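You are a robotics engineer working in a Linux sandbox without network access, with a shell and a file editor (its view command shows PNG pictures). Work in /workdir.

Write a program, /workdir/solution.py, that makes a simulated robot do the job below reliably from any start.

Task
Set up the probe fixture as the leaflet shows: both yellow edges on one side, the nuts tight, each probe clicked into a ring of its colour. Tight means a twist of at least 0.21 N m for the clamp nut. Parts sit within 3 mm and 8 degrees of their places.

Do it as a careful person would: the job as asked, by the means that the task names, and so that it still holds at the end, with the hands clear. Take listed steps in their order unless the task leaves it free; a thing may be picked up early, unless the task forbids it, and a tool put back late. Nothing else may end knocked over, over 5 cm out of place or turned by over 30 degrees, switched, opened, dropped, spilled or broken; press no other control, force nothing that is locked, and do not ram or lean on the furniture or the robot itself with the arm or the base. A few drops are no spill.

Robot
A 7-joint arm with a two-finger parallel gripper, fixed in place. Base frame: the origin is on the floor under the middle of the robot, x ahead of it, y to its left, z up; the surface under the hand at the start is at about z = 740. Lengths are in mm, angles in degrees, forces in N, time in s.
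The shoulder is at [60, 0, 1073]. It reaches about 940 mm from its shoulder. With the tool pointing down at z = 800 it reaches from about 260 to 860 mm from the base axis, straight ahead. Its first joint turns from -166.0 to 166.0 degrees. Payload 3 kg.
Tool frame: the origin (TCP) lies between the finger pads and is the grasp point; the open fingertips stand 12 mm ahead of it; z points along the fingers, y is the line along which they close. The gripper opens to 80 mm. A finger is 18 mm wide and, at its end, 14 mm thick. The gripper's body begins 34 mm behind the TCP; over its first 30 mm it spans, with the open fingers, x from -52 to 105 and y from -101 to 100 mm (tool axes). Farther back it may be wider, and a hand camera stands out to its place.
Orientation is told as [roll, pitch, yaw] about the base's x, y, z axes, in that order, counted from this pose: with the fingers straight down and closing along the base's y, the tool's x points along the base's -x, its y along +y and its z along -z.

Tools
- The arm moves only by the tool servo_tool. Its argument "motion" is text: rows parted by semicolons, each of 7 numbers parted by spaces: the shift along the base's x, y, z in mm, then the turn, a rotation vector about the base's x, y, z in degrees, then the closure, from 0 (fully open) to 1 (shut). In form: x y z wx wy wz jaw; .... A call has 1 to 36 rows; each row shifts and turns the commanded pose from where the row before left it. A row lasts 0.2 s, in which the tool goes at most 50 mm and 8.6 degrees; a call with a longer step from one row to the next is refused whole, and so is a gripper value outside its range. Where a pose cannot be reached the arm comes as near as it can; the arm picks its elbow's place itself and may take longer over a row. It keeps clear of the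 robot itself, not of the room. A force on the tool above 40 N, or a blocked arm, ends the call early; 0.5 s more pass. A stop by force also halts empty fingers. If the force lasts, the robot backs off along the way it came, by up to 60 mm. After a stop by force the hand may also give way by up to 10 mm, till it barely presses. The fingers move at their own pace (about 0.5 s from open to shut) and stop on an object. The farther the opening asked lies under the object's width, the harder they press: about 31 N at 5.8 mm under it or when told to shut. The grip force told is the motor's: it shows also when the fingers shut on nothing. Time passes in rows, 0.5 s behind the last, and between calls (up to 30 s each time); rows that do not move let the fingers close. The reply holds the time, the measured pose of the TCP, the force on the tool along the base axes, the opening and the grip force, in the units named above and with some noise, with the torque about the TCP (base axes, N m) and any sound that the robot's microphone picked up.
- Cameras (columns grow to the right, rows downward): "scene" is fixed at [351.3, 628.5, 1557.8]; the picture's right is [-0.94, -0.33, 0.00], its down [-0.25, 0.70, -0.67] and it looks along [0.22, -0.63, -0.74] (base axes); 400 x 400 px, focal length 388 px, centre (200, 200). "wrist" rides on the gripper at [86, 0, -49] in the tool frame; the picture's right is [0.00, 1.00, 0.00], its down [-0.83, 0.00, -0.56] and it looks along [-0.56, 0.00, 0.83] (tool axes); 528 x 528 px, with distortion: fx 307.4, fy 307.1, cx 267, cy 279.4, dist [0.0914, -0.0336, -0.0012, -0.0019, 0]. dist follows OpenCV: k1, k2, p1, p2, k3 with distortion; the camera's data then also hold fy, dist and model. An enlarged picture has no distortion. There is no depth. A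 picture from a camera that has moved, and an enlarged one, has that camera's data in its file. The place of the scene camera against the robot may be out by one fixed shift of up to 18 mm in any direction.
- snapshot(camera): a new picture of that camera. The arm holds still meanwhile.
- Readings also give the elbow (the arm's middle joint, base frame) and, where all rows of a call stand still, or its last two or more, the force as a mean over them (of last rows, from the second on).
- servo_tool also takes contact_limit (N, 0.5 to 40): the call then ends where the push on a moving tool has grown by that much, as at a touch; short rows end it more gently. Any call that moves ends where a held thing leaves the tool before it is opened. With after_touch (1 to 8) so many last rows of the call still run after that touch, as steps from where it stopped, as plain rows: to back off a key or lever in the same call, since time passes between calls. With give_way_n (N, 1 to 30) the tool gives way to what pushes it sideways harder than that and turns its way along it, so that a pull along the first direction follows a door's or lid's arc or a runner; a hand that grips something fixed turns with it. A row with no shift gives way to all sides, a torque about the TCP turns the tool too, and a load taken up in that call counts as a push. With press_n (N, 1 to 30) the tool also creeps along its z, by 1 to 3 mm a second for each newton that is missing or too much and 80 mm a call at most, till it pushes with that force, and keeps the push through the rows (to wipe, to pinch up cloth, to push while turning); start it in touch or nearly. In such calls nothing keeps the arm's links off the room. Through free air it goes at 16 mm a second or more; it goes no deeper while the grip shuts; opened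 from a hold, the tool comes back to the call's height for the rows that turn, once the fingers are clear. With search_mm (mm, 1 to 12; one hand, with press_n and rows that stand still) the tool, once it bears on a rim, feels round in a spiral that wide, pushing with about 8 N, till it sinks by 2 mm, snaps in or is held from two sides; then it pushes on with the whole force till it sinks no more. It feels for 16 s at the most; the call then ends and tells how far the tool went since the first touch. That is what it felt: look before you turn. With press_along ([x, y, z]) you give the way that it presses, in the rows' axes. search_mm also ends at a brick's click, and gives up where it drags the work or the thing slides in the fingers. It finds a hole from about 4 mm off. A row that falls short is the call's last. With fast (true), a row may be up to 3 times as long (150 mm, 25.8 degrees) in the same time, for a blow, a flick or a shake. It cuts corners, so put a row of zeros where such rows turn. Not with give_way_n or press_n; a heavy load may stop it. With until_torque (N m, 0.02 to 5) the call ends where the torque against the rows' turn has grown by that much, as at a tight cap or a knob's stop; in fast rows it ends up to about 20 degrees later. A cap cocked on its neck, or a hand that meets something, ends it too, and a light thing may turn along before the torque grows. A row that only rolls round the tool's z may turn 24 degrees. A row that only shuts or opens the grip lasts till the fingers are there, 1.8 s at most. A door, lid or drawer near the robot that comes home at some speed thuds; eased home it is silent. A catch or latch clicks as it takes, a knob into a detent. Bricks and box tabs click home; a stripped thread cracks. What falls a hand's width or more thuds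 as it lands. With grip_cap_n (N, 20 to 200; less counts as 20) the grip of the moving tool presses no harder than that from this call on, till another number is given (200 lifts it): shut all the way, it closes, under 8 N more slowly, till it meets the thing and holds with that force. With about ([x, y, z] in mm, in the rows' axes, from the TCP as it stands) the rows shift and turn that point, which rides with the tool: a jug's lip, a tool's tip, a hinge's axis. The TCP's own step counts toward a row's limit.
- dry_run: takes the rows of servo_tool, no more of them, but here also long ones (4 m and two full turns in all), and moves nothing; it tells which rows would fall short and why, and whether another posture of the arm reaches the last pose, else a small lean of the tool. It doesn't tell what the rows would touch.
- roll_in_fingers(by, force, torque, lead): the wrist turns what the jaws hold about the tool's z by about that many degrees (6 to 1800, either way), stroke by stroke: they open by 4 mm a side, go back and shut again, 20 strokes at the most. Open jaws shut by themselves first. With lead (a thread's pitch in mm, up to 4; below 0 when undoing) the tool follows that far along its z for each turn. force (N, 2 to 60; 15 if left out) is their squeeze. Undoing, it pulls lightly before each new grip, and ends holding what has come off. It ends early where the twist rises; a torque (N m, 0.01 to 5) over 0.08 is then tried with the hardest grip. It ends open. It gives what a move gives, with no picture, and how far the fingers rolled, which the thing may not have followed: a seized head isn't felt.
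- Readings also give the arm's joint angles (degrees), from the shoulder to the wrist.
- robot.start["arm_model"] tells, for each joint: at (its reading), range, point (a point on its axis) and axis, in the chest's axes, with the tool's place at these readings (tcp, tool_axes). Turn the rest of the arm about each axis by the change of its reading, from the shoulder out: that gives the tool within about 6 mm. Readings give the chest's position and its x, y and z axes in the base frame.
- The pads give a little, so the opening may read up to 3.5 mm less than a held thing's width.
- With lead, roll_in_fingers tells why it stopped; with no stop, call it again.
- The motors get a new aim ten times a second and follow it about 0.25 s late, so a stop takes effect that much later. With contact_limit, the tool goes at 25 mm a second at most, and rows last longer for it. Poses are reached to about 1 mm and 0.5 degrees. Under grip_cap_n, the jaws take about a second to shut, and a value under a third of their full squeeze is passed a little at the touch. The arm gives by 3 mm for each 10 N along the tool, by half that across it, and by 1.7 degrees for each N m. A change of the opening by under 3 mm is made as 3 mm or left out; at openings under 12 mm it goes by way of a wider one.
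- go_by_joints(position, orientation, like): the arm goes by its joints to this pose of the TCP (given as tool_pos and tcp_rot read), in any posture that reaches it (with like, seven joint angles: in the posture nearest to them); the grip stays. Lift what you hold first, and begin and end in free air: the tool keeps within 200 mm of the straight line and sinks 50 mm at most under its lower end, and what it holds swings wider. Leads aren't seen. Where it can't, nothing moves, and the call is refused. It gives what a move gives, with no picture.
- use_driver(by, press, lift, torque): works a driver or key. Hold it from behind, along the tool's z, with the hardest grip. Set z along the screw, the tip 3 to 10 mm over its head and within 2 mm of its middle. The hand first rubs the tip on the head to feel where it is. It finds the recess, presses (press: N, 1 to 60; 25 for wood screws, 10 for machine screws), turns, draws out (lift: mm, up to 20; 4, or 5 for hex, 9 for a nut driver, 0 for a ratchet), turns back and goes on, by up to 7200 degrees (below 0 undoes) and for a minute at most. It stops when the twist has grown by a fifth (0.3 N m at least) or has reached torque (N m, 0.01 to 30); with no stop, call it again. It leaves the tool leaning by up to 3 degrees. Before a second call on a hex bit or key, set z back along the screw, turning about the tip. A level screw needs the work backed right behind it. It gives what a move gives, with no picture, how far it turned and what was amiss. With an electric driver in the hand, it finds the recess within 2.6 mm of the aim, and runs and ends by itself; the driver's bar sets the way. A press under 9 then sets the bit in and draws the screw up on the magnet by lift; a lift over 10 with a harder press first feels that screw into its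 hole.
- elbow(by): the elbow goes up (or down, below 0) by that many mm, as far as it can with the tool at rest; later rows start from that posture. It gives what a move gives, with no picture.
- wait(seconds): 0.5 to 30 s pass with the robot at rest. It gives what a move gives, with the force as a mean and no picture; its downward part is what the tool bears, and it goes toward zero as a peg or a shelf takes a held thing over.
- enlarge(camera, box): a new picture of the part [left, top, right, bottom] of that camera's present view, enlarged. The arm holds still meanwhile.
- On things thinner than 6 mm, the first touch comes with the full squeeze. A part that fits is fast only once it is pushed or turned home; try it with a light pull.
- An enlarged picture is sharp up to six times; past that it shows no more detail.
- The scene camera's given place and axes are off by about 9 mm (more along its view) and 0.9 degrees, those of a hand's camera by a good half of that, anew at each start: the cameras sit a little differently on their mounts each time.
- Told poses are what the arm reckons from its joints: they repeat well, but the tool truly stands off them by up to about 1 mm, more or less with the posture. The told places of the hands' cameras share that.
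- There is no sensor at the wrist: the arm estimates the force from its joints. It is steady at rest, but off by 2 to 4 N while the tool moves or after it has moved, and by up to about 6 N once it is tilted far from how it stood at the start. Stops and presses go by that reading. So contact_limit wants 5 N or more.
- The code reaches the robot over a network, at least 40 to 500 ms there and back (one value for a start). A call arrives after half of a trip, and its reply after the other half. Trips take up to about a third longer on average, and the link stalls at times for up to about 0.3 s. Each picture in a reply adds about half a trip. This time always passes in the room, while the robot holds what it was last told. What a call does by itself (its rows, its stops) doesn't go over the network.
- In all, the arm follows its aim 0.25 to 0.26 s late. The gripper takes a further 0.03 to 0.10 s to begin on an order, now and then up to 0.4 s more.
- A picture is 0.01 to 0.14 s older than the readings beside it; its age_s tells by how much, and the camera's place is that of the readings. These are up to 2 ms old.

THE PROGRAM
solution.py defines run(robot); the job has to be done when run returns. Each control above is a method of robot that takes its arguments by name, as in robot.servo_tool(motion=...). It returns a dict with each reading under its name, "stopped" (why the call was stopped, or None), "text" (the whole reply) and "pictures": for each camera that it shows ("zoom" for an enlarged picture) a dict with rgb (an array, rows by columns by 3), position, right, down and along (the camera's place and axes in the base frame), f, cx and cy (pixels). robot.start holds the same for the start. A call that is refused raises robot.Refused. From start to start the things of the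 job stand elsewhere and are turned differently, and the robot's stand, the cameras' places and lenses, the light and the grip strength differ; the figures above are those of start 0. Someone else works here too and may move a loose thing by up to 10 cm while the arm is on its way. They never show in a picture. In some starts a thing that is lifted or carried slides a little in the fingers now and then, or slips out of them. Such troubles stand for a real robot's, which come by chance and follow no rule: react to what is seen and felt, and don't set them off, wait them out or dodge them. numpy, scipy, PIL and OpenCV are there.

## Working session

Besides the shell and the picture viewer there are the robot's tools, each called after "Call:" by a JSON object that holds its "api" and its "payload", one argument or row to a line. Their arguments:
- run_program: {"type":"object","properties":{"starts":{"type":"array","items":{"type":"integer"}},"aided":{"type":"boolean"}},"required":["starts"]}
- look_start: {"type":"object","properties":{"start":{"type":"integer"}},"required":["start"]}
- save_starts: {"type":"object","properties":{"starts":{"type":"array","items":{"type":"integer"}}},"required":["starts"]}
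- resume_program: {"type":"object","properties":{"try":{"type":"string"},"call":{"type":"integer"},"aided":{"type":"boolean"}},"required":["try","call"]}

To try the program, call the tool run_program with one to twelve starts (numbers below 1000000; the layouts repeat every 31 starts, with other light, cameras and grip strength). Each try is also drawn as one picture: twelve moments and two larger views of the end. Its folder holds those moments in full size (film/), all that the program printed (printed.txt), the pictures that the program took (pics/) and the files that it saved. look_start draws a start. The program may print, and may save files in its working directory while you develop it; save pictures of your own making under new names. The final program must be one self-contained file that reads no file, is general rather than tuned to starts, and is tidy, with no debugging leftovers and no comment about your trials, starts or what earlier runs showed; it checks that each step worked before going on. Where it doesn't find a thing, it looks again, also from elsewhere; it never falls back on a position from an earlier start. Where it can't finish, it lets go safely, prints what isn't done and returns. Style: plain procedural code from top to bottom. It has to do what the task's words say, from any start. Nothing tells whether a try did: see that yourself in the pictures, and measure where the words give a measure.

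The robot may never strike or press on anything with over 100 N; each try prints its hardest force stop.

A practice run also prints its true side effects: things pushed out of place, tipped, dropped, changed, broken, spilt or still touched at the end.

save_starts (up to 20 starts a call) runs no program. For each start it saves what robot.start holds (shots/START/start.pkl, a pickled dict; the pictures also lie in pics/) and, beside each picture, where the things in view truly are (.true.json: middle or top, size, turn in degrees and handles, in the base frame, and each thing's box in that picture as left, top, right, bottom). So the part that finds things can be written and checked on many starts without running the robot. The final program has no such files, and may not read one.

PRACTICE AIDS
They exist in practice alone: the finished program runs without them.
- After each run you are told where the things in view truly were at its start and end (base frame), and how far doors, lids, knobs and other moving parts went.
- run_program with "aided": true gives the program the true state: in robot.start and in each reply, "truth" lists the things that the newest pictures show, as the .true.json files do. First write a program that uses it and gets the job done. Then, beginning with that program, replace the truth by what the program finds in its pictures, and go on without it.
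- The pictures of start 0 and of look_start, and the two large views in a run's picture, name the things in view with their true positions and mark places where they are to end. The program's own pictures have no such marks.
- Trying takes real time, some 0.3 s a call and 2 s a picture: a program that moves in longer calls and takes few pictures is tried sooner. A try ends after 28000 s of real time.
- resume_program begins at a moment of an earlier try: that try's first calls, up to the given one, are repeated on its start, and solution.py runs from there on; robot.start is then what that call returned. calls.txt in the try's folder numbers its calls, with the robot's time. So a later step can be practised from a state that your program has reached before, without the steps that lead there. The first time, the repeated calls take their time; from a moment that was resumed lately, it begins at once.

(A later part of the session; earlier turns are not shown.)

```bash
cd /workdir && cat src/50_detect.py src/55_room.py
```

```text
# ---------------------------------------------------------------- spotting things in a picture
# Colours are told against the table's own: (warmth, greenness, log brightness) and their spreads.

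COLOURS = {
    "yellow": ((1.3, 0.3, -0.25), (0.5, 0.25, 0.6)),
    "steel": ((-0.1, 0.0, -0.3), (0.15, 0.1, 0.7)),
    "board": ((-0.84, -0.1, -0.75), (0.25, 0.07, 0.6)),
    "white": ((0.0, -0.005, 0.17), (0.14, 0.08, 0.4)),
    "tan": ((0.32, 0.06, -0.1), (0.14, 0.07, 0.5)),
    "brass": ((0.65, 0.11, -0.35), (0.33, 0.09, 0.7)),
    "hole": ((0.0, 0.0, -1.8), (1.2, 0.35, 1.2)),
    "grey": ((-0.1, -0.02, -0.33), (0.22, 0.08, 0.5)),
    "black": ((-0.06, -0.03, -1.35), (0.25, 0.12, 0.55)),
    "brown": ((0.62, -0.12, -0.88), (0.28, 0.11, 0.6)),
    "blue": ((-1.08, -0.21, -0.6), (0.26, 0.08, 0.55)),
    "red": ((1.22, -0.58, -0.7), (0.45, 0.25, 0.6)),
}
PROBE_COLOURS = ("grey", "black", "brown", "blue", "red")


def tones(rgb):
    rgb = (rgb + 4) / (S.table_colour + 4)
    red, green, blue = np.moveaxis(rgb, -1, 0)
    light = rgb.mean(-1)
    return np.stack([(red - blue) / light, (green - (red + blue) / 2) / light, np.log(light)], -1).astype(np.float32)


def likeness(tone, colour):
    middle, width = np.float32(COLOURS[colour])
    return 1 / (1 + np.sum(((tone - middle) / width) ** 2, -1) ** 2)


def plain_colour(image):
    """The colour of the greyish, bright part of a picture."""
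    pixels = image.reshape(-1, 3)[::7].astype(float)
    grey = pixels[np.ptp(pixels, axis=1) < 0.25 * pixels.max(1)]
    return np.median(grey[grey.sum(1) >= np.median(grey.sum(1))], axis=0)


def on_level(eye, points, height):
    """Where the rays from an eye through points meet a level plane."""
    return eye + (points - eye) * (height - eye[2]) / (points[..., 2:] - eye[2])


def chart(view, middle, half, grain):
    """A picture laid out on the level plane through middle, with maps of its edges by direction."""
    ticks = np.arange(-half, half + grain / 4, grain / 2)
    grid = middle + np.stack(np.broadcast_arrays(ticks[:, None], ticks[None], 0.0), -1)
    pixels = project(view, grid)
    image = cv2.GaussianBlur(sample(view.image, pixels), (0, 0), 0.6)
    inside = in_picture(view, pixels[::2, ::2])
    cues = {k: cv2.dilate(edges[::2, ::2] * inside, np.ones((3, 3), np.uint8))
            for k, edges in enumerate(edge_maps(image))}
    tone = tones(image[::2, ::2])
    for colour in COLOURS:
        cues[colour] = (likeness(tone, colour) * inside).astype(np.float32)
    return SimpleNamespace(cues=cues, corner=grid[0, 0], grain=grain, middle=middle, eye=camera(view)[:3, 3])


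def surface(solids, eye, points):
    """What the rays from an eye through points meet first: the places and their colours."""
    depth = np.array([entry(solid, eye, points) for solid in solids])
    hit = np.isfinite(depth.min(0))
    colours = np.array([solid.colour for solid in solids])[depth.argmin(0)]
    return eye + (points - eye)[hit] * depth.min(0)[hit, None], colours[hit]


def thinned(items, count):
    return items[np.linspace(0, len(items) - 1, min(count, len(items))).astype(int)]


def signature(kind, up, level, band):
    """The edges and colours that a thing shows from above, within a band about a level."""
    solids = MODELS[kind]
    eye = solids[0].middle + up * 1e5
    points, ways = visible_edges(solids, eye, 1.0)
    near = thinned(np.flatnonzero(np.abs(points @ up - level) <= band), 60)
    sides = axis_frame(np.zeros(3), up)[:3, :2]
    flat = points @ sides
    probes = np.random.default_rng(0).uniform(flat.min(0), flat.max(0), (4000, 2)) @ sides.T
    places, colours = surface(solids, eye, probes)
    inner = np.min(np.linalg.norm((places @ sides)[:, None] - flat, axis=2), 1) > 1.0
    inner &= np.abs(places @ up - level) <= band
    patches = {c: places[inner & (colours == c)][:14] for c in COLOURS if np.any(inner & (colours == c))}
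    return points[near], ways[near], patches


def sweep(sheet, sign, poses, centre):
    """For each place on a chart, how well a signature matches in the best of the given poses."""
    points, ways, patches = sign
    size = len(sheet.cues[0])
    pad = int(1.6 * np.linalg.norm(points - centre, axis=1).max() / sheet.grain) + 2
    cues = {key: np.pad(sheet.cues[key], pad) for key in [*range(12), *patches]}
    best, which = np.zeros((size, size), np.float32), np.zeros((size, size), int)

    def total(keys, cells):
        summed = np.zeros((size, size), np.float32)
        for key, (i, j) in zip(keys, np.clip(np.round(cells).astype(int) + pad, 0, 2 * pad)):
            summed += cues[key][i:i + size, j:j + size]
        return summed / len(cells)

    for index, pose in enumerate(poses):
        placed = shifted(pose, on_level(sheet.eye, sheet.middle, carry(pose, centre)[2]) - carry(pose, centre))

        def cells(p):
            return (on_level(sheet.eye, carry(placed, p), sheet.middle[2]) - sheet.middle)[:, :2] / sheet.grain

        along = cells(points + ways) - cells(points)
        score = total(edge_bin(along), cells(points))
        for colour, places in patches.items():
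            score *= (0.1 + 0.9 * total([colour] * len(places), cells(places))) ** (1 / len(patches))
        which[score > best] = index
        best = np.maximum(best, score)
    return best, which


def spot(sheet, kind, up, level, band, poses, count, least):
    """The most likely poses of a thing on a chart: the given poses, moved to where they match."""
    key = (kind, tuple(np.round(up, 2)))
    if key not in S.signatures:
        S.signatures[key] = signature(kind, up, level, band)
    centre = S.signatures[key][0].mean(0)
    best, which = sweep(sheet, S.signatures[key], poses, centre)
    peaks = np.argwhere((best >= cv2.dilate(best, np.ones((7, 7), np.uint8))) & (best > least))
    found = []
    for i, j in sorted(peaks, key=lambda cell: -best[tuple(cell)])[:count]:
        pose = poses[which[i, j]]
        here = carry(pose, centre)
        there = on_level(sheet.eye, sheet.corner + sheet.grain * np.array([i, j, 0]), here[2])
        found.append((float(best[i, j]), shifted(pose, there - here)))
    return found


def colour_match(kind, pose, views, others=()):
    """How well a thing's faces show their colours, and the colour of a probe's body."""
    solids = MODELS[kind]
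    spots = np.random.default_rng(0).uniform(-0.6, 0.6, (40, 3))
    spots = np.vstack([solid.middle + spots * solid.half for solid in solids])
    tone, colours = np.zeros((0, 3)), np.zeros(0, str)
    for view in views:
        places, names = surface(solids, carry(inverse(pose), camera(view)[:3, 3]), spots)
        pixels = project(view, carry(pose, places))
        seen = in_picture(view, pixels) & unobstructed(view, carry(pose, places), list(others))
        tone = np.vstack([tone, tones(sample(view.image, pixels[None])[0])[seen]])
        colours = np.append(colours, names[seen])
    shares = [likeness(tone[colours == c], c).mean() for c in COLOURS if np.sum(colours == c) > 4]
    body = None
    if np.sum(colours == "body") > 4:
        share, body = max((likeness(tone[colours == "body"], c).mean(), c) for c in PROBE_COLOURS)
        shares.append(share)
    return (float(np.exp(np.mean(np.log(np.add(shares, 0.02))))) if shares else 0.0), body


def turned_about(pose, step, span=360):
    return [frame(axes=turn(Z * yaw)) @ pose for yaw in np.arange(0, span, step)]


def likely_headings():
    """Headings to look along for the fixture, first those where the scene camera sees the blue boards."""
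    picture = S.robot.start["pictures"]["scene"]
    S.table_colour = plain_colour(picture["rgb"])
    rows_at, columns_at = np.nonzero(likeness(tones(picture["rgb"].astype(float)), "board") > 0.5)
    rays = (np.outer(columns_at - picture["cx"], picture["right"])
            + np.outer(rows_at - picture["cy"], picture["down"]) + picture["f"] * picture["along"])
    places = on_level(picture["position"], picture["position"] + rays, S.table)
    area = np.linalg.norm(places - picture["position"], axis=1) ** 3
    area *= np.abs(np.linalg.norm((places - S.shoulder)[:, :2], axis=1) - 680) < 260
    first = float(np.clip(bearing(area @ (places - S.shoulder)), -90, 90))
    return [h for h in first + np.array([0, 35, -35, 70, -70, 105, -105]) if abs(h) < 125]


# ---------------------------------------------------------------- keeping clear of things

def add_thing(kind, pose, colour=None, loose=True, merit=1.0):
    S.things.append(SimpleNamespace(kind=kind, pose=pose, colour=colour, loose=loose, merit=merit))
    return S.things[-1]


def forget(thing):
    S.things = [other for other in S.things if other is not thing]


def middle_of(thing):
    return carry(thing.pose, MIDDLES[thing.kind])


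def models_but(*things):
    return [(MODELS[t.kind], t.pose) for t in S.things if all(t is not thing for thing in things)]


def bodies(solids):
    return [solid for solid in solids if solid.half.min() > 0.3]


@lru_cache(None)
def skin(kind):
    """Points on the edges of a thing's blocks and all over the sides of its rods."""
    points = []
    for solid in bodies(MODELS[kind]):
        if solid.round:
            radius, _, half = solid.half
            ring = spread(np.pi, min(3.0 / radius, 1.0))
            points.append([solid.middle + (radius * np.cos(a), radius * np.sin(a), z)
                           for a in ring for z in np.linspace(-half, half, int(half / 2) + 2)])
        else:
            points += [solid_edges(solid, None, max(3.0, solid.half.max() / 20))[0], corners([solid])]
    return np.vstack(points)


def corners(solids):
    return np.vstack([solid.middle + solid.half * list(product(SIDES, repeat=3)) for solid in solids])


def floor_under(points):
    """The height of the table, or of a board or the base where one lies under a point."""
    height = np.full(len(points), S.table)
    for thing in S.things:
        if thing.kind in ("base", "nest board", "probe board"):
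            slab = MODELS[thing.kind][0]
            over = (np.abs(carry(inverse(thing.pose), points)[:, :2]) < slab.half[:2] + 1.5).all(1)
            height[over] = thing.pose[2, 3] + slab.middle[2] + slab.half[2]
    return height


def surroundings(*left_out):
    """What the hand must keep clear of: points on all things, and the broad faces apart."""
    things = [t for t in S.things if all(t is not thing for thing in left_out)]
    slabs = [(solid, inverse(t.pose)) for t in things if t.kind in ("leaflet", "unit", "plate")
             for solid in bodies(MODELS[t.kind])]
    return np.vstack([np.zeros((1, 3))] + [carry(t.pose, skin(t.kind)) for t in things]), slabs


def gap(solids, pose, scene, enough):
    """The least distance between some solids and the surroundings, counted up to enough."""
    points, slabs = scene
    ends = corners(solids)
    local = carry(inverse(pose), points)
    local = local[((local > ends.min(0) - enough) & (local < ends.max(0) + enough)).all(1)]
    gaps = [distance_to(solid, local).min() for solid in solids if len(local)]
    gaps += [distance_to(slab, carry(back @ pose, ends)).min() for slab, back in slabs]
    return min(gaps + [enough])


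def headroom(points):
    return np.min(points[:, 2] - floor_under(points))


def lowest(pose):
    """The height of the lowest point of the hand and of what it holds."""
    points = corners(HAND_BODY + finger_solids(FULL_OPENING))
    if S.held:
        points = np.vstack([points, carry(S.grip, skin(S.held.kind))])
    return carry(pose, points)[:, 2].min()


def room(pose, scene, enough):
    """How far the hand and what it holds are from the surroundings."""
    free = gap(HAND_BODY + finger_solids(S.reading["gripper_width"]), pose, scene, enough)
    return min(free, gap(bodies(MODELS[S.held.kind]), pose @ S.grip, scene, enough)) if S.held else free


def raised(pose, height):
    return shifted(pose, Z * max(height - pose[2, 3], 0))


def is_at(goal, shift=3.0, swing=2.5):
    return (np.linalg.norm(hand()[:3, 3] - goal[:3, 3]) < shift
            and np.linalg.norm(turn_between(hand(), goal)) < swing)


def travel(goal):
    """Goes straight up, across at the lowest safe height, and straight down to a pose."""
    scene, start = surroundings(S.held), hand()
    for height in S.table + np.arange(80, 420, 20):
        above, beyond = raised(start, height), raised(goal, height)
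        across = [pose for pose in way([above, beyond]) if np.abs(pose - start)[:2].max() > 0.01]
        if all(lowest(pose) > S.table + 85 and room(pose, scene, 20) >= 20 for pose in across):
            break
    else:
        raise Trouble("there is no free way for the hand")
    if "short" in S.robot.dry_run(motion=rows(thinned(np.array(way([above, beyond, goal])), 37)))["text"]:
        swing_round(goal)
        move(goal)
    else:
        move(above, beyond, goal)
    if not is_at(goal):
        raise Trouble("the arm did not get to its pose")


def swing_round(goal):
    """Changes the arm's posture, high above the table, for one that reaches a pose."""
    def aloft(pose):
        inward = unit((S.shoulder - pose[:3, 3]) * [1, 1, 0]) * max(distance_out(pose[:3, 3]) - 520, 0)
        return raised(shifted(pose, inward), S.table + 330)

    move(raised(hand(), S.table + 200), aloft(hand()))
    told = nudged(aloft(goal), -S.reading_offset)
    try:
        keep(S.robot.go_by_joints(
            position=told[:3, 3].tolist(),
            orientation=Rotation.from_matrix(told[:3, :3] @ DOWN).as_euler("xyz", degrees=True).tolist()))
    except S.robot.Refused:
        raise Trouble("no posture of the arm reaches the pose") from None
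    move(raised(goal, S.table + 200))
```

```bash
cd /workdir && cat src/60_look.py
```

```text
# ---------------------------------------------------------------- finding the things

# kind, which of its directions is up, level and depth of the edges seen from above, step and span of yaw, grain
RESTS = [("jaw", Z, 20, 1, 8, 360, 2.0), ("unit", Z, 57, 2, 6, 180, 2.0), ("plate", Z, 10, 1, 3, 360, 3.0),
         ("tube", Z, 70, 1, 360, 360, 1.3), ("tube", X, 0, 9, 8, 180, 2.0),
         ("nut", Z, 17, 1, 360, 360, 1.3), ("nut", X, 0, 14, 15, 360, 1.3),
         ("nut", unit((0.8, 0, 0.6)), 10, 14, 20, 360, 1.3), ("probe", X, 0, 6, 10, 360, 1.3)]
NEEDED = {("jaw", None): 2, ("unit", None): 1, ("tube", None): 2, ("plate", None): 1, ("nut", None): 2,
          **Counter(("probe", colour) for colour, _, _ in RINGS)}
TILES = [(315, 40), (-315, 40), (120, -130), (-120, -130), (430, -140), (-430, -140), (0, 90),
         (480, 190), (-480, 190), (200, 170), (-200, 170), (0, -260)]


def resting(kind, up, height):
    """The pose of a thing that lies at a height with one of its directions up."""
    return frame(Z * (height - np.min(skin(kind) @ up)), axis_frame(np.zeros(3), up)[:3, :3].T)


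def look(place, radius, distance, slant, heading=None, unlike=(), subject=None):
    """Takes a picture of a place, as nearly from the wanted direction as the arm can."""
    scene, blockers, choices = surroundings(S.held), models_but(subject, S.held), []
    wide = radius > 0.4 * distance
    for aside, steep, off_fingers in product(range(-90, 210, 30), range(8, 57, 8), (22,) if wide else (12, 24)):
        pose = viewpoint(place, distance, outward(place) + aside, steep, off_fingers)
        eye = carry(pose, NOMINAL_MOUNT[:3, 3])
        cost = abs(steep - slant) / 12 + np.linalg.norm(turn_between(hand(), pose)) / 150
        if heading is not None:
            cost += angle(turn(Z * heading) @ X, (place - eye) * [1, 1, 0]) / 25
        cost += sum(max(42 - angle(eye - place, view.told[:3, 3] - place), 0) / 5 for view in unlike)
        choices.append((cost + posture(pose)[0], pose, eye))
    best = (np.inf, None)
    for cost, pose, eye in sorted(choices, key=lambda choice: choice[0]):
        if cost >= best[0]:
            break
        if lowest(pose) > S.table + 85 and room(pose, scene, 25) >= 25:
            if subject:
                cost += 3 * covered(blockers, eye, carry(subject.pose, thinned(skin(subject.kind), 40))).mean()
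            best = min(best, (cost, pose), key=lambda choice: choice[0])
    if best[1] is None:
        raise Trouble("the camera cannot get a view of the place")
    travel(best[1])
    return take(around(place, radius) * [1, 1, 0] + Z * place[2] if wide else around(place, radius))


def find_base():
    for heading in likely_headings():
        place = S.shoulder * [1, 1, 0] + turn(Z * heading) @ X * 590 + Z * (S.table + DECK)
        travel(viewpoint(place, 480, heading, 22, 20))
        view = take()
        S.table_colour = plain_colour(view.image)
        poses = turned_about(frame(Z * S.table), 4)
        for _, pose in spot(chart(view, place, 360, 3.0), "base", Z, DECK, 1, poses, 3, 0.15):
            pose, score = fit("base", pose, [view], [8, 8, 0.1, 0, 0, 3], [5, 3, 2, 2])
            if score > 0.5 and colour_match("base", pose, [view])[0] > 0.25:
                return add_thing("base", pose, loose=False), view
    raise Trouble("the base is not to be seen")


def calibrate(base, overview):
    """Learns how the camera sits on the hand, from the base seen from all sides and from the finger pads."""
    place, heading = carry(base.pose, (0, 0, 35)), outward(base.pose[:3, 3])
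    outline = carry(base.pose, [*product((-120, 120), (-70, 70), (0, DECK)), (-100, 0, 120), (100, 0, 120)])
    views = []
    for aside, slant, distance in ((0, 12, 310), (-80, 32, 300), (0, 50, 270), (80, 32, 300)):
        travel(viewpoint(place, distance, heading + aside, slant, np.clip(slant, 16, 30) - 2))
        views.append(take(outline))
    pose, slack = base.pose, [8, 8, 5, 0, 0, 2]
    for roam, reaches in ((18, [3, 2]), (5, [2, 1.5, 1, 1])):
        pose, _ = fit("base", pose, views, slack, reaches, roam=roam, mount_slack=[4, 4, 4, 0.5, 0.5, 0.5])
    for reach in (2.5, 1, 1):
        _, pads = fit("pads", hand_in(overview), [overview], [0] * 6, [reach, 0.7 * reach, 0.7],
                      mount_slack=[4, 4, 4, 0, 0, 0])
        pose, score = fit("base", pose, views, slack, [2, 1.2, 1], mount_slack=[0, 0, 0, 0.5, 0.5, 0.5])
    base.pose, S.table = pose, pose[2, 3]
    return min(pads, score) > 0.6


def find_board(view, place):
    poses = turned_about(frame(Z * S.table, turn(Z * -30) @ S.base.pose[:3, :3]), 3, 61)
    found = [(*fit(kind, pose, [view], [6, 6, 0, 0, 0, 2], [4, 3, 2, 1.5], roam=8), kind)
             for _, pose in spot(chart(view, place, 230, 4.0), "board", Z, BOARD_TOP, 1, poses, 2, 0.15)
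             for kind in ("nest board", "probe board")]
    pose, score, kind = max(found, key=lambda item: item[1], default=(None, 0, None))
    if score > 0.4 and all(thing.kind != kind for thing in S.things):
        add_thing(kind, pose, loose=False)


def judged(kind, pose, views, slack, reaches, others=(), roam=0.0):
    """Fits a thing, and gives its merit by edges and colours, its pose and its colour."""
    pose, score = fit(kind, pose, views, slack, reaches, others, roam)
    match, colour = colour_match(kind, pose, views, others)
    return score * np.sqrt(match), pose, colour


def survey(place, radius=225):
    """Takes stock anew of the loose things round a place."""
    place = place * [1, 1, 0] + Z * (S.table + 10)
    view = look(place, radius, 1.4 * radius + 120, 16)
    S.table_colour = plain_colour(view.image)
    if sum("board" in thing.kind for thing in S.things) < 2:
        find_board(view, place)

    def in_view(point):
        return (np.abs(point - place)[:2].max() < radius and in_picture(view, project(view, point), 25)
                and unobstructed(view, point[None], [])[0])

    sheets = {grain: chart(view, place, radius + 25, grain) for *_, grain in RESTS}
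    guesses = [("probe", board.pose @ frame((x, y, 28 - PIN_LENGTH))) for x, y in SOCKETS
               for board in S.things if board.kind == "probe board"]
    for kind, up, level, band, step, span, grain in RESTS:
        poses = turned_about(resting(kind, up, S.table + 6), step, span)
        for _, pose in spot(sheets[grain], kind, up, level, band, poses, 20 if kind == "probe" else 5, 0.25):
            guesses += [(kind, pose)] + [(kind, pose @ flat_frame(0, 0, 0, 180))] * (kind == "jaw")
    fixed = [(MODELS[thing.kind], thing.pose) for thing in S.things if not thing.loose]
    found = [(*judged(kind, pose, [view], [3, 3, 3, 6, 6, 6], [2.5, 2, 1.5, 1.2], fixed), kind)
             for kind, pose in guesses if in_view(carry(pose, MIDDLES[kind]))]
    eye = camera(view)[:3, 3]
    for thing in [t for t in S.things if t.loose and t is not S.held and in_view(middle_of(t))]:
        others = models_but(thing)
        merit = judged(thing.kind, thing.pose, [view], [1, 1, 1, 2, 2, 2], [2, 1.2], others)[0]
        if merit > 0.4 or covered(others, eye, middle_of(thing)[None])[0]:
            found.append((thing.merit, thing.pose, thing.colour, thing.kind))
        forget(thing)
    for merit, pose, colour, kind in sorted(found, key=lambda guess: -guess[0]):
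        if merit > 0.42 and not explained(kind, pose, merit, eye):
            add_thing(kind, pose, colour, merit=merit)


def explained(kind, pose, merit, eye):
    """Whether what was taken for a thing is rather a part of one that is known."""
    middle = carry(pose, MIDDLES[kind])
    beneath = on_level(eye, middle, max(middle[2] - 12, floor_under(middle[None])[0] + 2))
    points = carry(pose, skin(kind))
    for thing in S.things:
        back = inverse(thing.pose)
        if thing.loose and thing.kind == kind and np.linalg.norm(middle_of(thing) - middle) < 11:
            return True
        if thing.kind in MIDDLES and any(np.mean(distance_to(solid, carry(back, points)) < -2) > 0.1
                                         for solid in bodies(MODELS[thing.kind])):
            return True
        for label in [solid for solid in MODELS[thing.kind] if solid.colour == "label"]:
            under = carry(back, on_level(eye, middle, carry(thing.pose, label.middle)[2]))
            if kind == "tube" and merit < 0.72 and distance_to(label, under) < 9:
                return True
    return merit < 0.7 and covered(models_but(S.held), eye, beneath[None])[0]


def stock(kind, colour, least=0.0):
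    things = [t for t in S.things if t.loose and (t.kind, t.colour) == (kind, colour) and t.merit > least]
    return sorted(things, key=lambda thing: -thing.merit)


def take_stock():
    for x, y in TILES[:7]:
        survey(carry(S.base.pose, (x, y, 0)))
        if all(len(stock(*key, 0.6)) >= count for key, count in NEEDED.items()):
            break


def other_lies(thing):
    """Poses that a thing might have in place of the one it was first taken to have."""
    middle = middle_of(thing)
    if thing.kind == "nut":
        turns = [turn(Z * yaw) @ turn(Y * tilt) for tilt in (0, 28, 55, 90, 125, 180)
                 for yaw in range(0, 360 if tilt % 180 else 1, 30)]
    else:
        turns = [turn(20 * axis) @ thing.pose[:3, :3] for axis in (X, -X, Y, -Y, Z / 2, -Z / 2, 9 * Z)]
    return [frame(middle - axes @ MIDDLES[thing.kind], axes) for axes in turns]


def label_side(pose, views):
    """The unit's pose, turned half round if its label proves to be on the other side."""
    votes = 0.0
    for view, side in product(views, SIDES):
        places = carry(pose, [(x, side * 27, z) for x in range(-30, 31, 5) for z in (40, 44, 48)])
        facing = side * pose[:3, 1] @ unit(camera(view)[:3, 3] - places[0])
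        tone = tones(sample(view.image, project(view, places)[None])[0])
        votes += max(facing - 0.1, 0) * side * (np.mean(tone[:, 0] > 0.4) - 0.25)
    return pose @ flat_frame(0, 0, 0, 180 * (votes > 0))


def examine(thing):
    """Measures a loose thing and its neighbours closely from two sides; tells if it is there."""
    place = middle_of(thing)
    size = np.linalg.norm(skin(thing.kind) - MIDDLES[thing.kind], axis=1).max()
    radius, heading = size + 35, None
    if thing.kind == "unit":
        across = thing.pose[:3, 1]
        heading = bearing(across * np.sign(across @ (place - S.shoulder)))
    views = [look(place, radius, 130 + 1.7 * radius, 32, heading, subject=thing)]
    views.append(look(place, radius, 130 + 1.7 * radius, 16, unlike=views, subject=thing))
    for each in [thing] + [t for t in S.things if t.loose and t is not thing]:
        if each is thing or all(in_picture(view, project(view, middle_of(each)), 70) for view in views):
            others, slack = models_but(each), [4, 4, 4, 8, 8, 8]
            best = judged(each.kind, each.pose, views, slack, [2.5, 2, 1.5, 1, 0.7], others, roam=8)
            if best[0] < 0.75 and each is thing:
                tries = [judged(each.kind, pose, views, slack, [2.5, 2, 1.5], others, roam=8)
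                         for pose in other_lies(each)]
                tries = [judged(each.kind, pose, views, slack, [2, 1.5, 1, 0.7], others)
                         for _, pose, _ in sorted(tries, key=lambda item: -item[0])[:4]]
                best = max(tries + [best], key=lambda item: item[0])
            if best[0] > 0.5:
                each.merit, each.pose, each.colour = best
            elif each is thing:
                forget(thing)
                return False
    if thing.kind == "unit":
        thing.pose = label_side(thing.pose, views)
    return True


def locate(kind, colour):
    """Finds a loose thing of a kind: where it was last seen, round that place, or anywhere."""
    places = [carry(S.base.pose, (x, y, 0)) for x, y in TILES * 2]
    for _ in range(60):
        known = stock(kind, colour)
        if known:
            thing, place = known[0], middle_of(known[0])
            trusted = thing.merit > 0.55
            if examine(thing) and thing.colour == colour:
                return thing
            if trusted:
                survey(place, 160)
        elif places:
            survey(places.pop(0), 225 if len(places) >= len(TILES) else 170)
        else:
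            break
    raise Trouble(f"no {colour + ' ' if colour else ''}{kind} is to be seen")
```

```bash
cd /workdir && cat src/65_plan.py src/70_job.py
```

```text
# ---------------------------------------------------------------- choosing grasps

Grip = namedtuple("Grip", "axis width patch aims cost")
Plan = namedtuple("Plan", "cost hand source width spare goal")
PAD_MIDDLE, PLAY, STEEPEST = 3.25, 2.0, 49.0


def grip(axis, width, spans, aims, cost=0.0):
    """A way to hold a thing: the line of closing, the width, where the pads may bear, where to aim them."""
    patch = np.array(list(product(*(np.linspace(a, b, int((b - a) / 1.5) + 1) for a, b in spans))))
    return Grip(axis, width, patch, list(product(*aims)), cost)


GRIPS = {
    "jaw": [grip(Y, 73.6, [(-9, 23), (0, 0), (1, 19)], [(3, 10, 16), [0], (11, 15)], 0.3),
            grip(X, 20, [(0, 0), (-28, 28), (1, 19)], [[0], (0, -8, 8, -15, 15), (11, 15)]),
            grip(Z, 20, [(-9, 9), (-36, 36), (10, 10)], [[0], (0, -15, 15, -28, 28), [10]])],
    "unit": [grip(Y, 54, [(-42, 42), (0, 0), (34, 55)], [(0, -12, 12), [0], (44, 48)]),
             grip(Y, 56, [(-42, 42), (0, 0), (1, 32)], [(0, -30, 30), [0], (10, 22)], 1.0),
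             grip(Z, 58, [(-42, 42), (-26, 26), (29, 29)], [(0, -30, 30), (-16, 16), [29]], 1.0)],
    "tube": [grip(Y, 18, [(0, 0), (0, 0), (0, 70)], [[0], [0], (6, 12, 20, 35, 50, 58, 64)])],
    "plate": [grip(Y, 56, [(-99, 99), (0, 0), (1, 9)], [range(-90, 91, 15), [0], [7]])],
    "nut": [grip(Y, 28, [(0, 0), (0, 0), (6, 17)], [[0], [0], (12, 14)])],
    "probe": [grip(Y, 12, [(0, 0), (0, 0), (19, 44)], [[0], [0], (14, 17, 21, 26, 32, 36, 39, 42, 46, 49)]),
              grip(Y, 4, [(0, 0), (0, 0), (3, 19)], [[0], [0], (3, 7)], 1.5)],
}
TOLERABLE_LEVER = {"jaw": 40, "unit": 12, "tube": 90, "plate": 30, "nut": 40, "probe": 40}


def alike(kind, pose, step=15):
    """A pose, or for a round thing its turns about its own axis that the fingers can meet."""
    if kind not in ROUND:
        return [pose]
    upright = abs(pose[2, 2]) > 0.9
    pose = axis_frame(pose[:3, 3], pose[:3, 2])
    return [pose @ flat_frame(0, 0, 0, yaw) for yaw in range(0, 360, step if upright else 180)]


def lean_cost(pose):
    lean = angle(pose[:3, 2], -Z)
    return 0.7 * (lean / 45) ** 2 + lean / 150 if lean < STEEPEST else np.inf


def grasps(kind, pose):
    """All grasps of a thing that keep the fingertips off its support, each with a cost, cheapest first."""
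    found = []
    for source, way_to_hold, tilt in product(alike(kind, pose), GRIPS[kind], np.arange(0, 360, 7.5)):
        for y in [way_to_hold.axis] + [-way_to_hold.axis] * (kind not in ROUND):
            z = turn(y * tilt) @ np.roll(y, 1)
            axes = source[:3, :3] @ np.column_stack([np.cross(y, z), y, z])
            if abs(axes[2, 1]) > 0.45 or axes[2, 2] > -np.cos(np.radians(STEEPEST)):
                continue
            tips = corners(finger_solids(way_to_hold.width, PLAY)[::3]) @ axes.T
            patch = carry(source, way_to_hold.patch)
            for aim in way_to_hold.aims:
                place = carry(source, aim) - PAD_MIDDLE * axes[:, 2]
                place[2] += max(1.0 - headroom(place + tips), 0)
                on_pad = (patch - place) @ axes
                touched = patch[(np.abs(on_pad[:, 0]) <= 9) & (np.abs(on_pad[:, 2] - PAD_MIDDLE) <= 8.75)]
                extent = np.linalg.norm(np.ptp(touched, axis=0)) if len(touched) else 0
                if extent > 2.9:
                    lever = np.linalg.norm(touched.mean(0) - carry(source, MIDDLES[kind]))
                    cost = way_to_hold.cost + 6 / extent + lever / TOLERABLE_LEVER[kind]
                    found.append((cost + lean_cost(frame(place, axes)), frame(place, axes), source, way_to_hold.width))
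    return sorted(found, key=lambda grasp: grasp[0])


def hand_cost(pose, width, scene):
    """How hard a pose is on the arm and how close it comes to things, and the room beside the fingers."""
    strain = posture(pose)[0]
    if np.isinf(strain):
        return np.inf, 0
    solids = finger_solids(width, PLAY)
    fingers = gap(solids, pose, scene, 9)
    if fingers < 0.6 or headroom(carry(pose, corners(solids))) < 0.3:
        return np.inf, 0
    body = min(gap(HAND_BODY, pose, scene, 14), headroom(carry(pose, corners(HAND_BODY[:-1]))))
    if body < 3:
        return np.inf, 0
    return strain + max(4 - fingers, 0) ** 2 / 8 + max(14 - body, 0) ** 2 / 100, fingers


def best_move(thing, pose, goals, upright=False):
    """The cheapest grasp by which a thing gets from a pose to one of some goals, each with its cost."""
    scene, own, ends = surroundings(thing), (skin(thing.kind), []), {}
    best = Plan(np.inf, *[None] * 5)
    for cost, at, source, width in grasps(thing.kind, pose):
        if cost >= best.cost:
            break
        on_thing = inverse(source) @ at
        key = (np.round(on_thing, 1) + 0.0).tobytes()
        if key not in ends:
            ends[key] = (np.inf, None)
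            centred = on_thing[2, 2] < -0.9995 and np.hypot(*on_thing[:2, 3]) < 0.7
            if centred >= upright and gap(HAND_BODY + finger_solids(width + 2 * PLAY), on_thing, own, 2) > 1.5:
                choices = [(extra + lean_cost(goal @ on_thing), goal) for extra, goal in goals]
                for extra, goal in sorted(choices, key=lambda choice: choice[0]):
                    if extra >= min(ends[key][0], best.cost - cost):
                        break
                    total = extra + hand_cost(goal @ on_thing, width, scene)[0]
                    ends[key] = min(ends[key], (total, goal), key=lambda end: end[0])
        extra, goal = ends[key]
        if cost + extra < best.cost:
            here, spare = hand_cost(at, width, scene)
            if cost + extra + here < best.cost:
                best = Plan(cost + extra + here, at, source, width, spare, goal)
    return best


def free_spot(thing):
    """A bare place on the table, near the robot, where a thing can be put down and taken anew."""
    points = surroundings(thing)[0]
    size = np.linalg.norm((skin(thing.kind) - MIDDLES[thing.kind])[:, :2], axis=1).max()
    spots = carry(S.base.pose, list(product(range(-160, 161, 40), (-135, -165, -195), [0])))
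    free = [min(np.linalg.norm((points - spot)[:, :2], axis=1).min(), max(size + 30, 80))
            - abs(distance_out(spot) - 450) / 8 - np.linalg.norm(spot - S.base.pose[:3, 3]) / 20 for spot in spots]
    return spots[np.argmax(free)]


def laid_down(kind, spot, up, yaw, tip=0):
    """The pose of a thing on the table at a spot, maybe still tipped a little."""
    pose = frame(axes=turn(Z * yaw) @ turn(Y * tip)) @ resting(kind, up, 0)
    return shifted(pose, spot - carry(pose, MIDDLES[kind]) * [1, 1, 0] - Z * carry(pose, skin(kind))[:, 2].min())


def by_way_of_table(thing, goals, upright):
    """The cheapest way to put a thing down so that it can be taken for its goals, or at least turned over."""
    kind, spot, stops = thing.kind, free_spot(thing), []
    up = X if kind == "probe" else Z
    tips = (0, 15, -15) if kind == "nut" else [0]
    for yaw in [0] if kind in ("tube", "nut") else range(0, 360, 30):
        rest = laid_down(kind, spot, up, yaw)
        onward = best_move(thing, rest, goals, upright).cost
        if kind == "nut":
            stops += [(onward + abs(tip) / 30, laid_down(kind, spot, up, yaw, tip))
                      for tip in tips for yaw in range(0, 360, 15)]
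        else:
            stops += [(onward, pose) for pose in either_way(kind, rest)]
    plan = best_move(thing, thing.pose, stops)
    if np.isinf(plan.cost) and thing.pose[2, 2] < -0.5:
        plan = best_move(thing, thing.pose, [(5, laid_down(kind, spot, up, yaw, tip)) for up in (X, -X, Y, -Y)
                                             for tip in tips for yaw in range(0, 360, 30)])
    return plan


def either_way(kind, pose):
    """All poses in which a thing looks and serves the same."""
    poses = alike(kind, pose)
    if kind in ("tube", "jaw"):
        over = frame(Z * 2 * MIDDLES[kind][2], turn(X * 180))
        poses += [each @ over for each in poses]
    return poses


# ---------------------------------------------------------------- picking and placing

# How far above its seat a thing first meets what guides it there.
ENTRY = {"jaw": DOWEL_TOP - DECK, "unit": 20, "tube": POST_TOP - DECK, "plate": POST_TOP - PLATE_FOOT,
         "nut": POST_TOP - PLATE_TOP, "probe": PIN_LENGTH}


def close_view(points):
    return take(np.vstack([points + 8, points - 8]))


def settle(goal):
    for _ in range(3):
        if is_at(goal, 0.25, 0.2):
            break
        move(goal, step=3, swing=1)


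def lower(goal, limit=8, step=5.0):
    """Goes to a pose below, stopping at a touch; tells how far above it the hand has stopped."""
    move(goal, step=step, contact_limit=limit)
    return hand()[2, 3] - goal[2, 3]


def rise(by):
    move(shifted(hand(), Z * by), step=15)


def holds():
    return S.held is not None and -4.5 < S.reading["gripper_width"] - S.held_width < 2.5


def pick(thing, plan):
    S.opening = min(plan.width + 2 * PLAY + np.clip(plan.spare - 1, 0, 8), FULL_OPENING)
    travel(shifted(plan.hand, Z * 40))
    view = close_view(carry(plan.source, skin(thing.kind)))
    merit, pose, _ = judged(thing.kind, plan.source, [view], [3, 3, 0.2, 0.3, 0.3, 4], [2.5, 1.5, 1, 0.7],
                            models_but(thing), roam=6)
    if merit < 0.45:
        raise Trouble(f"the {thing.kind} is no longer where it was")
    goal = pose @ inverse(plan.source) @ plan.hand
    if thing.kind in ROUND and abs(pose[2, 2]) > 0.9:
        goal = shifted(plan.hand, carry(pose, MIDDLES[thing.kind]) - carry(plan.source, MIDDLES[thing.kind]))
    goal[2, 3] += max(1.0 - headroom(carry(goal, corners(finger_solids(S.opening)))), 0)
    thing.pose = pose
    settle(shifted(goal, Z * 40))
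    if lower(goal) > 2.0:
        rise(40)
        raise Trouble(f"the fingers met something beside the {thing.kind}")
    miss = carry(inverse(hand()), goal[:3, 3]) * [1, 0, 1]
    S.held, S.held_width, S.grip = thing, plan.width, shifted(inverse(plan.hand) @ plan.source, miss)
    set_fingers(0)
    if holds():
        rise(30)
    if not holds():
        raise Trouble(f"the fingers did not keep the {thing.kind}")


def check_grip(view):
    """Measures how the thing sits between the fingers."""
    thing, at = S.held, hand_in(view)
    ways = np.kron(np.eye(2), at[:3, :3]) @ np.diag([2, 0.15, 2, 0.3, 4, 0.3])
    for roam in (0, 10):
        merit, pose, _ = judged(thing.kind, at @ S.grip, [view], ways, [2, 1.2, 0.8, 0.5], roam=roam)
        if merit > 0.55:
            break
    if merit < 0.4 or not holds():
        raise Trouble(f"the {thing.kind} has slipped")
    S.grip = inverse(at) @ pose


def let_go():
    thing, S.held = S.held, None
    if thing:
        thing.pose = hand() @ S.grip
        width = max(S.reading["gripper_width"], S.held_width)
        spare = gap(finger_solids(width, PLAY), hand(), surroundings(thing), 9)
        set_fingers(width + 2 * PLAY + np.clip(spare - 1, 0, 6))
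    rise(35)


def put_down(goal):
    travel(shifted(goal, Z * 20) @ inverse(S.grip))
    check_grip(close_view(carry(hand() @ S.grip, skin(S.held.kind))))
    at = goal @ inverse(S.grip)
    at[2, 3] += max(0.5 - headroom(carry(at, corners(finger_solids(S.held_width)))), 0)
    lower(at, step=3)
    S.held.pose = goal
    let_go()


def fetch(kind, colour, goals):
    """Gets a thing into the hand in a grasp that suits one of the goals, and gives that goal."""
    thing, upright = locate(kind, colour), kind == "nut"
    for turns in range(4):
        plan = best_move(thing, thing.pose, goals, upright)
        detour = by_way_of_table(thing, goals, upright) if plan.cost > (6 if turns else 3.2) else plan
        if np.isinf(min(plan.cost, detour.cost)):
            raise Trouble(f"the hand cannot get at the {kind}")
        if plan.cost <= detour.cost:
            pick(thing, plan)
            return plan.goal
        pick(thing, detour)
        put_down(detour.goal)
        if kind == "nut" and not examine(thing):
            break
    raise Trouble(f"the {kind} does not lie as it was put down")


def insert(goal, guide):
    """Lowers the held thing into its seat; tells how far above the seat it has stopped."""
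    thing, entry = S.held, ENTRY[S.held.kind]
    for _ in range(3):
        travel(shifted(goal, Z * (entry + 14)) @ inverse(S.grip))
        shape = skin(thing.kind)
        view = close_view(np.vstack([carry(hand() @ S.grip, shape), around(goal[:3, 3] + Z * entry, 25)]))
        check_grip(view)
        thing.pose = hand() @ S.grip
        seen, score = fit(guide.kind, guide.pose, [view], [0.5, 0.5, 0.2, 0, 0, 0.2], [1.5, 1, 0.7], models_but(guide))
        seat = seen @ inverse(guide.pose) @ goal if score > 0.45 else goal
        at = seat @ inverse(S.grip)
        move(shifted(at, Z * (entry + 3)), step=5, swing=2)
        settle(shifted(at, Z * (entry + 3)))
        left = lower(shifted(at, Z * (entry - 6)), step=1.5) + entry - 6
        if left > entry - 4:
            stay(2, press_n=8, search_mm=3, press_along=[0, 0, -1])
            left = hand()[2, 3] - at[2, 3]
        if left <= entry - 4:
            return lower(shifted(hand(), -Z * (left + 0.7)), limit=12, step=3) - 0.7
        rise(10)
    raise Trouble(f"the {thing.kind} does not go in")


def seated(thing, seat):
    """Looks whether a thing sits where it belongs."""
    place = carry(seat, MIDDLES[thing.kind])
    size = np.linalg.norm(skin(thing.kind) - MIDDLES[thing.kind], axis=1).max()
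    thing.pose = seat
    view = look(place, size + 15, 170 + size, 32, subject=thing)
    merit, thing.pose, _ = judged(thing.kind, seat, [view], [0.6, 0.6, 3, 2, 2, 1], [3, 2, 1.2, 0.8], models_but(thing))
    off = middle_of(thing) - place
    return merit > 0.45 and np.linalg.norm(off) < 2.0 and angle(thing.pose[:3, 2], seat[:3, 2]) < 4


def mount(kind, seat, guide):
    goal = fetch(kind, None, [(0, pose) for pose in either_way(kind, seat)])
    thing = S.held
    insert(goal, guide)
    let_go()
    if not seated(thing, goal):
        raise Trouble(f"the {kind} does not sit in its place")
    thing.loose = False
    return thing


def recover():
    if holds():
        rise(30)
        spot = free_spot(S.held)
        pose = hand() @ S.grip
        pose = shifted(pose, spot - carry(pose, MIDDLES[S.held.kind]) * [1, 1, 0])
        put_down(shifted(pose, Z * (S.table - carry(pose, skin(S.held.kind))[:, 2].min())))
    else:
        let_go()


def attempt(step, *arguments):
    for left in range(3, -1, -1):
        try:
            return step(*arguments)
        except Trouble:
            recover()
            if not left:
                raise


def begin(robot):
    start = robot.start
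    S.robot, S.reading, S.reading_offset, S.opening = robot, start, np.zeros(6), FULL_OPENING
    S.mount, S.mount_error = NOMINAL_MOUNT, np.eye(4)
    S.shoulder = np.add(start["arm_model"]["point"][1], start["chest position"])
    S.table, S.signatures, S.things, S.held = 740.0, {}, [], None
    S.base, overview = find_base()
    if not calibrate(S.base, overview):
        raise Trouble("the camera could not be calibrated")
    add_thing("leaflet", S.base.pose @ frame((0, 213, 0), turn(X * 63)), loose=False)
    take_stock()
```

```bash
cd /workdir && cat dev/log.py dev/main1.py dev/lib.py dev/build.py dev/mont.py; ls runs/012_start6 | head -80; ls runs/012_start6/film
```

```text
import pickle,time,sys,traceback
from PIL import Image
np.set_printoptions(suppress=True,precision=2,linewidth=200)
LOG=open('log.txt','w') if __name__!='offline' else sys.stdout
DV=SimpleNamespace(n=0,views=[],truth={},t0=time.time())
def L(*a):
    print(f'[{DV.n}]',*a,file=LOG); LOG.flush()
def loc(T):
    b=getattr(S,'base',None)
    Q=inverse(b.pose)@T if b else T
    return f'{Q[:3,3].round(1)} z{Q[:3,2].round(3)} yaw{bearing(Q[:3,0]):.1f}'
class Spy:
    def __init__(s,r): s.r=r; s.start=r.start; s.Refused=r.Refused
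    def __getattr__(s,name):
        f=getattr(s.r,name)
        def call(**k):
            r=f(**k); DV.n+=1
            o={a:b for a,b in k.items() if a!='motion'}
            if name=='enlarge': DV.raw=r['pictures']['zoom']['rgb']
            elif name=='dry_run':
                if 'short' in r['text']: L('   dry',r['text'][:300])
            elif o or r.get('stopped') or 'sound' in r['text'] or 'hear' in r['text']:
                std=('t:','tool_pos','tcp_rot','contact_force','ft_torque','gripper_width','finger_force','joint angles','elbow','chest')
                extra=' | '.join(l for l in r['text'].split('\n') if l and not l.startswith(std))
                L('  ',name,o,'z',r['tool_pos'][2],'F',r['contact_force'],'w',r['gripper_width'],extra[:400])
            return r
        return call
def wrap(name,after):
    f=globals()[name]
    def g(*a,**k):
        try: r=f(*a,**k)
        except Trouble as e:
            if not getattr(e,'told',0): L('TROUBLE in',name,e,'hand',loc(hand()),S.reading['joint angles']); e.told=1
            raise
        after(r,*a,**k); return r
    globals()[name]=g
def _take(v,*a,**k):
    v.raw=DV.raw; v.n=DV.n; DV.views.append(v)
wrap('take',_take)
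def overlay(v,items,name):
    im=cv2.resize(v.raw,None,fx=1.5,fy=1.5,interpolation=cv2.INTER_CUBIC); eye=camera(v)[:3,3]
    for kind,pose in items:
        p,_=visible_edges(MODELS[kind],carry(inverse(pose),eye),.6 if kind in MIDDLES else 2)
        for q in np.round((project(v,carry(pose,p))+.5)*1.5-.5).astype(int):
            if 0<=q[0]<792 and 0<=q[1]<792: im[q[1],q[0]]=(0,255,0)
    Image.fromarray(im).save(f'o{v.n:03d}_{name}.jpg',quality=90)
def allthings(): return [(t.kind,t.pose) for t in S.things if t.kind!='leaflet']
def _fit(r,kind,pose,views,*a,**k):
    who=sys._getframe(2).f_code.co_name
    if who=='judged': return
    if who=='insert': L(' guide',kind,(r[0][:3,3]-pose[:3,3]).round(2),round(r[1],2)); overlay(views[0],[(kind,r[0]),(S.held.kind,S.held.pose)],'insert')
wrap('fit',_fit)
def _judged(r,kind,pose,views,*a,**k):
    who=sys._getframe(2).f_code.co_name
    if who in('survey','examine','<listcomp>'): return
    m=MIDDLES[kind]; d=carry(r[1],m)-carry(pose,m); w=turn_between(pose,r[1])
    if who=='check_grip': R=hand()[:3,:3]; d=d@R; w=w@R
    L(' fit',who,kind,round(r[0],2),'d',d.round(2),'w',w.round(1)); overlay(views[0],[(kind,r[1])],who)
wrap('judged',_judged)
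wrap('calibrate',lambda r,b,o:L('calibrate',r,b.pose[:3,3].round(1),round(bearing(b.pose[:3,0]),2),S.mount_error[:3,3].round(1)))
def _survey(r,*a,**k):
    L('survey',carry(inverse(S.base.pose),a[0]).round(),' '.join(f'{t.colour or t.kind}:{t.merit:.2f}' for t in S.things)); overlay(DV.views[-1],allthings(),'survey')
wrap('survey',_survey)
def _ex(r,t):
    L('examine',t.kind,t.colour,r,round(t.merit,2),loc(t.pose))
    for v in DV.views[-2:]: overlay(v,allthings()+[(t.kind,t.pose)],'examine')
wrap('examine',_ex)
_pick=pick
def pick(thing,plan):
    L('pick',thing.kind,'cost',round(plan.cost,2),'w',plan.width,'spare',round(plan.spare,1),'hand',loc(plan.hand),'-> ',loc(plan.goal@inverse(plan.source)@plan.hand))
    return _pick(thing,plan)
wrap('pick',lambda r,*a:L(' picked w',S.reading['gripper_width'],'F',S.reading['contact_force'],S.reading['finger_force']))
wrap('settle',lambda r,g:L(' settle',(hand()[:3,3]-g[:3,3]).round(2),turn_between(g,hand()).round(2)))
wrap('insert',lambda r,*a:L(' inserted, left',round(r,2)))
wrap('seated',lambda r,t,s:L(' seated',r,loc(t.pose),'cpu',round(time.process_time()),'real',round(time.time()-DV.t0)))
for n in ('travel','fetch','mount','locate','check_grip','put_down','look'): wrap(n,lambda *a,**k:None)
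def dump(name='state.pkl'):
    pickle.dump({k:v for k,v in vars(S).items() if k not in('robot','signatures')},open(name,'wb'))
def dump_views():
    pickle.dump(dict(views=[{**vars(v),'image':v.raw,'raw':None} for v in DV.views],D=S.mount_error),open('views.pkl','wb'))
def run(robot):
    try:
        begin(Spy(robot)); dump('s0.pkl')
        B=S.base.pose
        for s in SIDES: attempt(mount,'jaw',B@flat_frame(s*DOWEL_X,0,DECK,90+90*s),S.base)
        attempt(mount,'unit',B@frame(Z*DECK),S.base)
        for s in SIDES: attempt(mount,'tube',B@frame((s*POST_X,0,DECK)),S.base)
        S.plate=attempt(mount,'plate',B@frame(Z*PLATE_FOOT),S.base)
        L('DONE'); dump()
    except Exception: L(traceback.format_exc())
    dump_views()
import pickle,json,time,glob,sys,os
from scipy.optimize import least_squares
src=''.join(open(m).read() for m in sorted(glob.glob('/workdir/src/*.py')))
exec(src)
from PIL import Image
np.set_printoptions(suppress=True,precision=2,linewidth=160)
def init():
    S.shoulder=np.array([60,0,1073.]); S.table=740.; S.signatures={}; S.mount=NOMINAL_MOUNT; S.mount_error=np.eye(4); S.reading_offset=np.zeros(6)
init()
def load(path):
    d=pickle.load(open(path,'rb'))
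    V=[]
    for v in d['views']:
        v=SimpleNamespace(**v); v.raw=v.image; v.image=cv2.GaussianBlur(v.raw.astype(np.float32),(0,0),0.9); V.append(v)
    d['views']=V
    return d
def draw(view,items,scale=2,step=2.0,img=None):
    im=cv2.resize(view.raw,None,fx=scale,fy=scale,interpolation=cv2.INTER_CUBIC) if img is None else img
    eye=camera(view)[:3,3]
    for it in items:
        kind,pose=it[:2]; col=it[2] if len(it)>2 else (255,0,255)
        p,_=visible_edges(MODELS[kind],carry(inverse(pose),eye),step)
        for q in (project(view,carry(pose,p))+0.5)*scale-0.5:
            if 0<=q[0]<im.shape[1] and 0<=q[1]<im.shape[0]: im[int(round(q[1])):int(round(q[1]))+1,int(round(q[0])):int(round(q[0]))+1]=col
    return im
def montage(ims,cols,out,size=None):
    if size: ims=[cv2.resize(i,(size,size),interpolation=cv2.INTER_AREA) for i in ims]
    while len(ims)%cols: ims.append(np.zeros_like(ims[0]))
    Image.fromarray(np.vstack([np.hstack(ims[i:i+cols]) for i in range(0,len(ims),cols)])).save(out)
def restore(path):
    init(); vars(S).update(pickle.load(open(path,'rb')))
def loc(T): Q=inverse(S.base.pose)@T; return f'{Q[:3,3].round(1)} z{Q[:3,2].round(2)} yaw{bearing(Q[:3,0]):.0f}'
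def show(p): return (round(p.cost,2),p.hand is not None and (p.width,round(p.spare,1),loc(p.hand),loc(p.goal@inverse(p.source)@p.hand)))
def why(pose,width,scene):
    so=finger_solids(width,PLAY)
    return np.array([*posture(pose)[:2],gap(so,pose,scene,9),headroom(carry(pose,corners(so))),gap(HAND_BODY,pose,scene,14),headroom(carry(pose,corners(HAND_BODY[:-1])))]).round(1)
import sys,glob
mods=sorted(glob.glob('/workdir/src/*.py'))
s=''.join(open(m).read() for m in mods)
for extra in sys.argv[1:]: s+='\n\n'+open(extra).read()
open('/workdir/solution.py','w').write(s)
compile(s,'solution.py','exec')
print(len(s.splitlines()),'lines')
import sys,glob
from PIL import Image, ImageDraw
# usage: mont.py out cols size files...
out,cols,size=sys.argv[1],int(sys.argv[2]),int(sys.argv[3]); f=sys.argv[4:]
rows=(len(f)+cols-1)//cols
W=Image.new('RGB',(size*cols,size*rows))
for i,x in enumerate(f):
    im=Image.open(x).convert('RGB').resize((size,size),Image.LANCZOS)
    ImageDraw.Draw(im).text((3,3),'/'.join(x.split('/')[-3::2])[:-4],fill=(255,0,255))
    W.paste(im,(size*(i%cols),size*(i//cols)))
W.save(out)
calls.txt
film
film.png
log.txt
o018_survey.jpg
o021_survey.jpg
o024_survey.jpg
o027_survey.jpg
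o030_survey.jpg
o033_survey.jpg
o036_survey.jpg
o039_examine.jpg
o042_examine.jpg
o045_pick.jpg
o055_check_grip.jpg
o055_insert.jpg
o066_seated.jpg
o069_examine.jpg
o072_examine.jpg
o075_pick.jpg
o084_check_grip.jpg
o084_insert.jpg
o095_seated.jpg
o098_examine.jpg
o101_examine.jpg
o104_pick.jpg
o113_check_grip.jpg
o113_insert.jpg
o124_seated.jpg
o128_examine.jpg
o131_examine.jpg
o134_pick.jpg
o143_check_grip.jpg
o143_insert.jpg
o154_seated.jpg
o158_examine.jpg
o161_examine.jpg
o164_pick.jpg
o173_check_grip.jpg
o173_insert.jpg
o184_seated.jpg
o188_examine.jpg
o191_examine.jpg
o194_pick.jpg
o203_check_grip.jpg
o203_insert.jpg
o214_seated.jpg
pics
printed.txt
s0.pkl
solution.py
views.pkl
00_0s.png
01_19s.png
02_41s.png
03_60s.png
04_80s.png
05_105s.png
06_133s.png
07_162s.png
08_192s.png
09_227s.png
10_269s.png
11_302s.png
```

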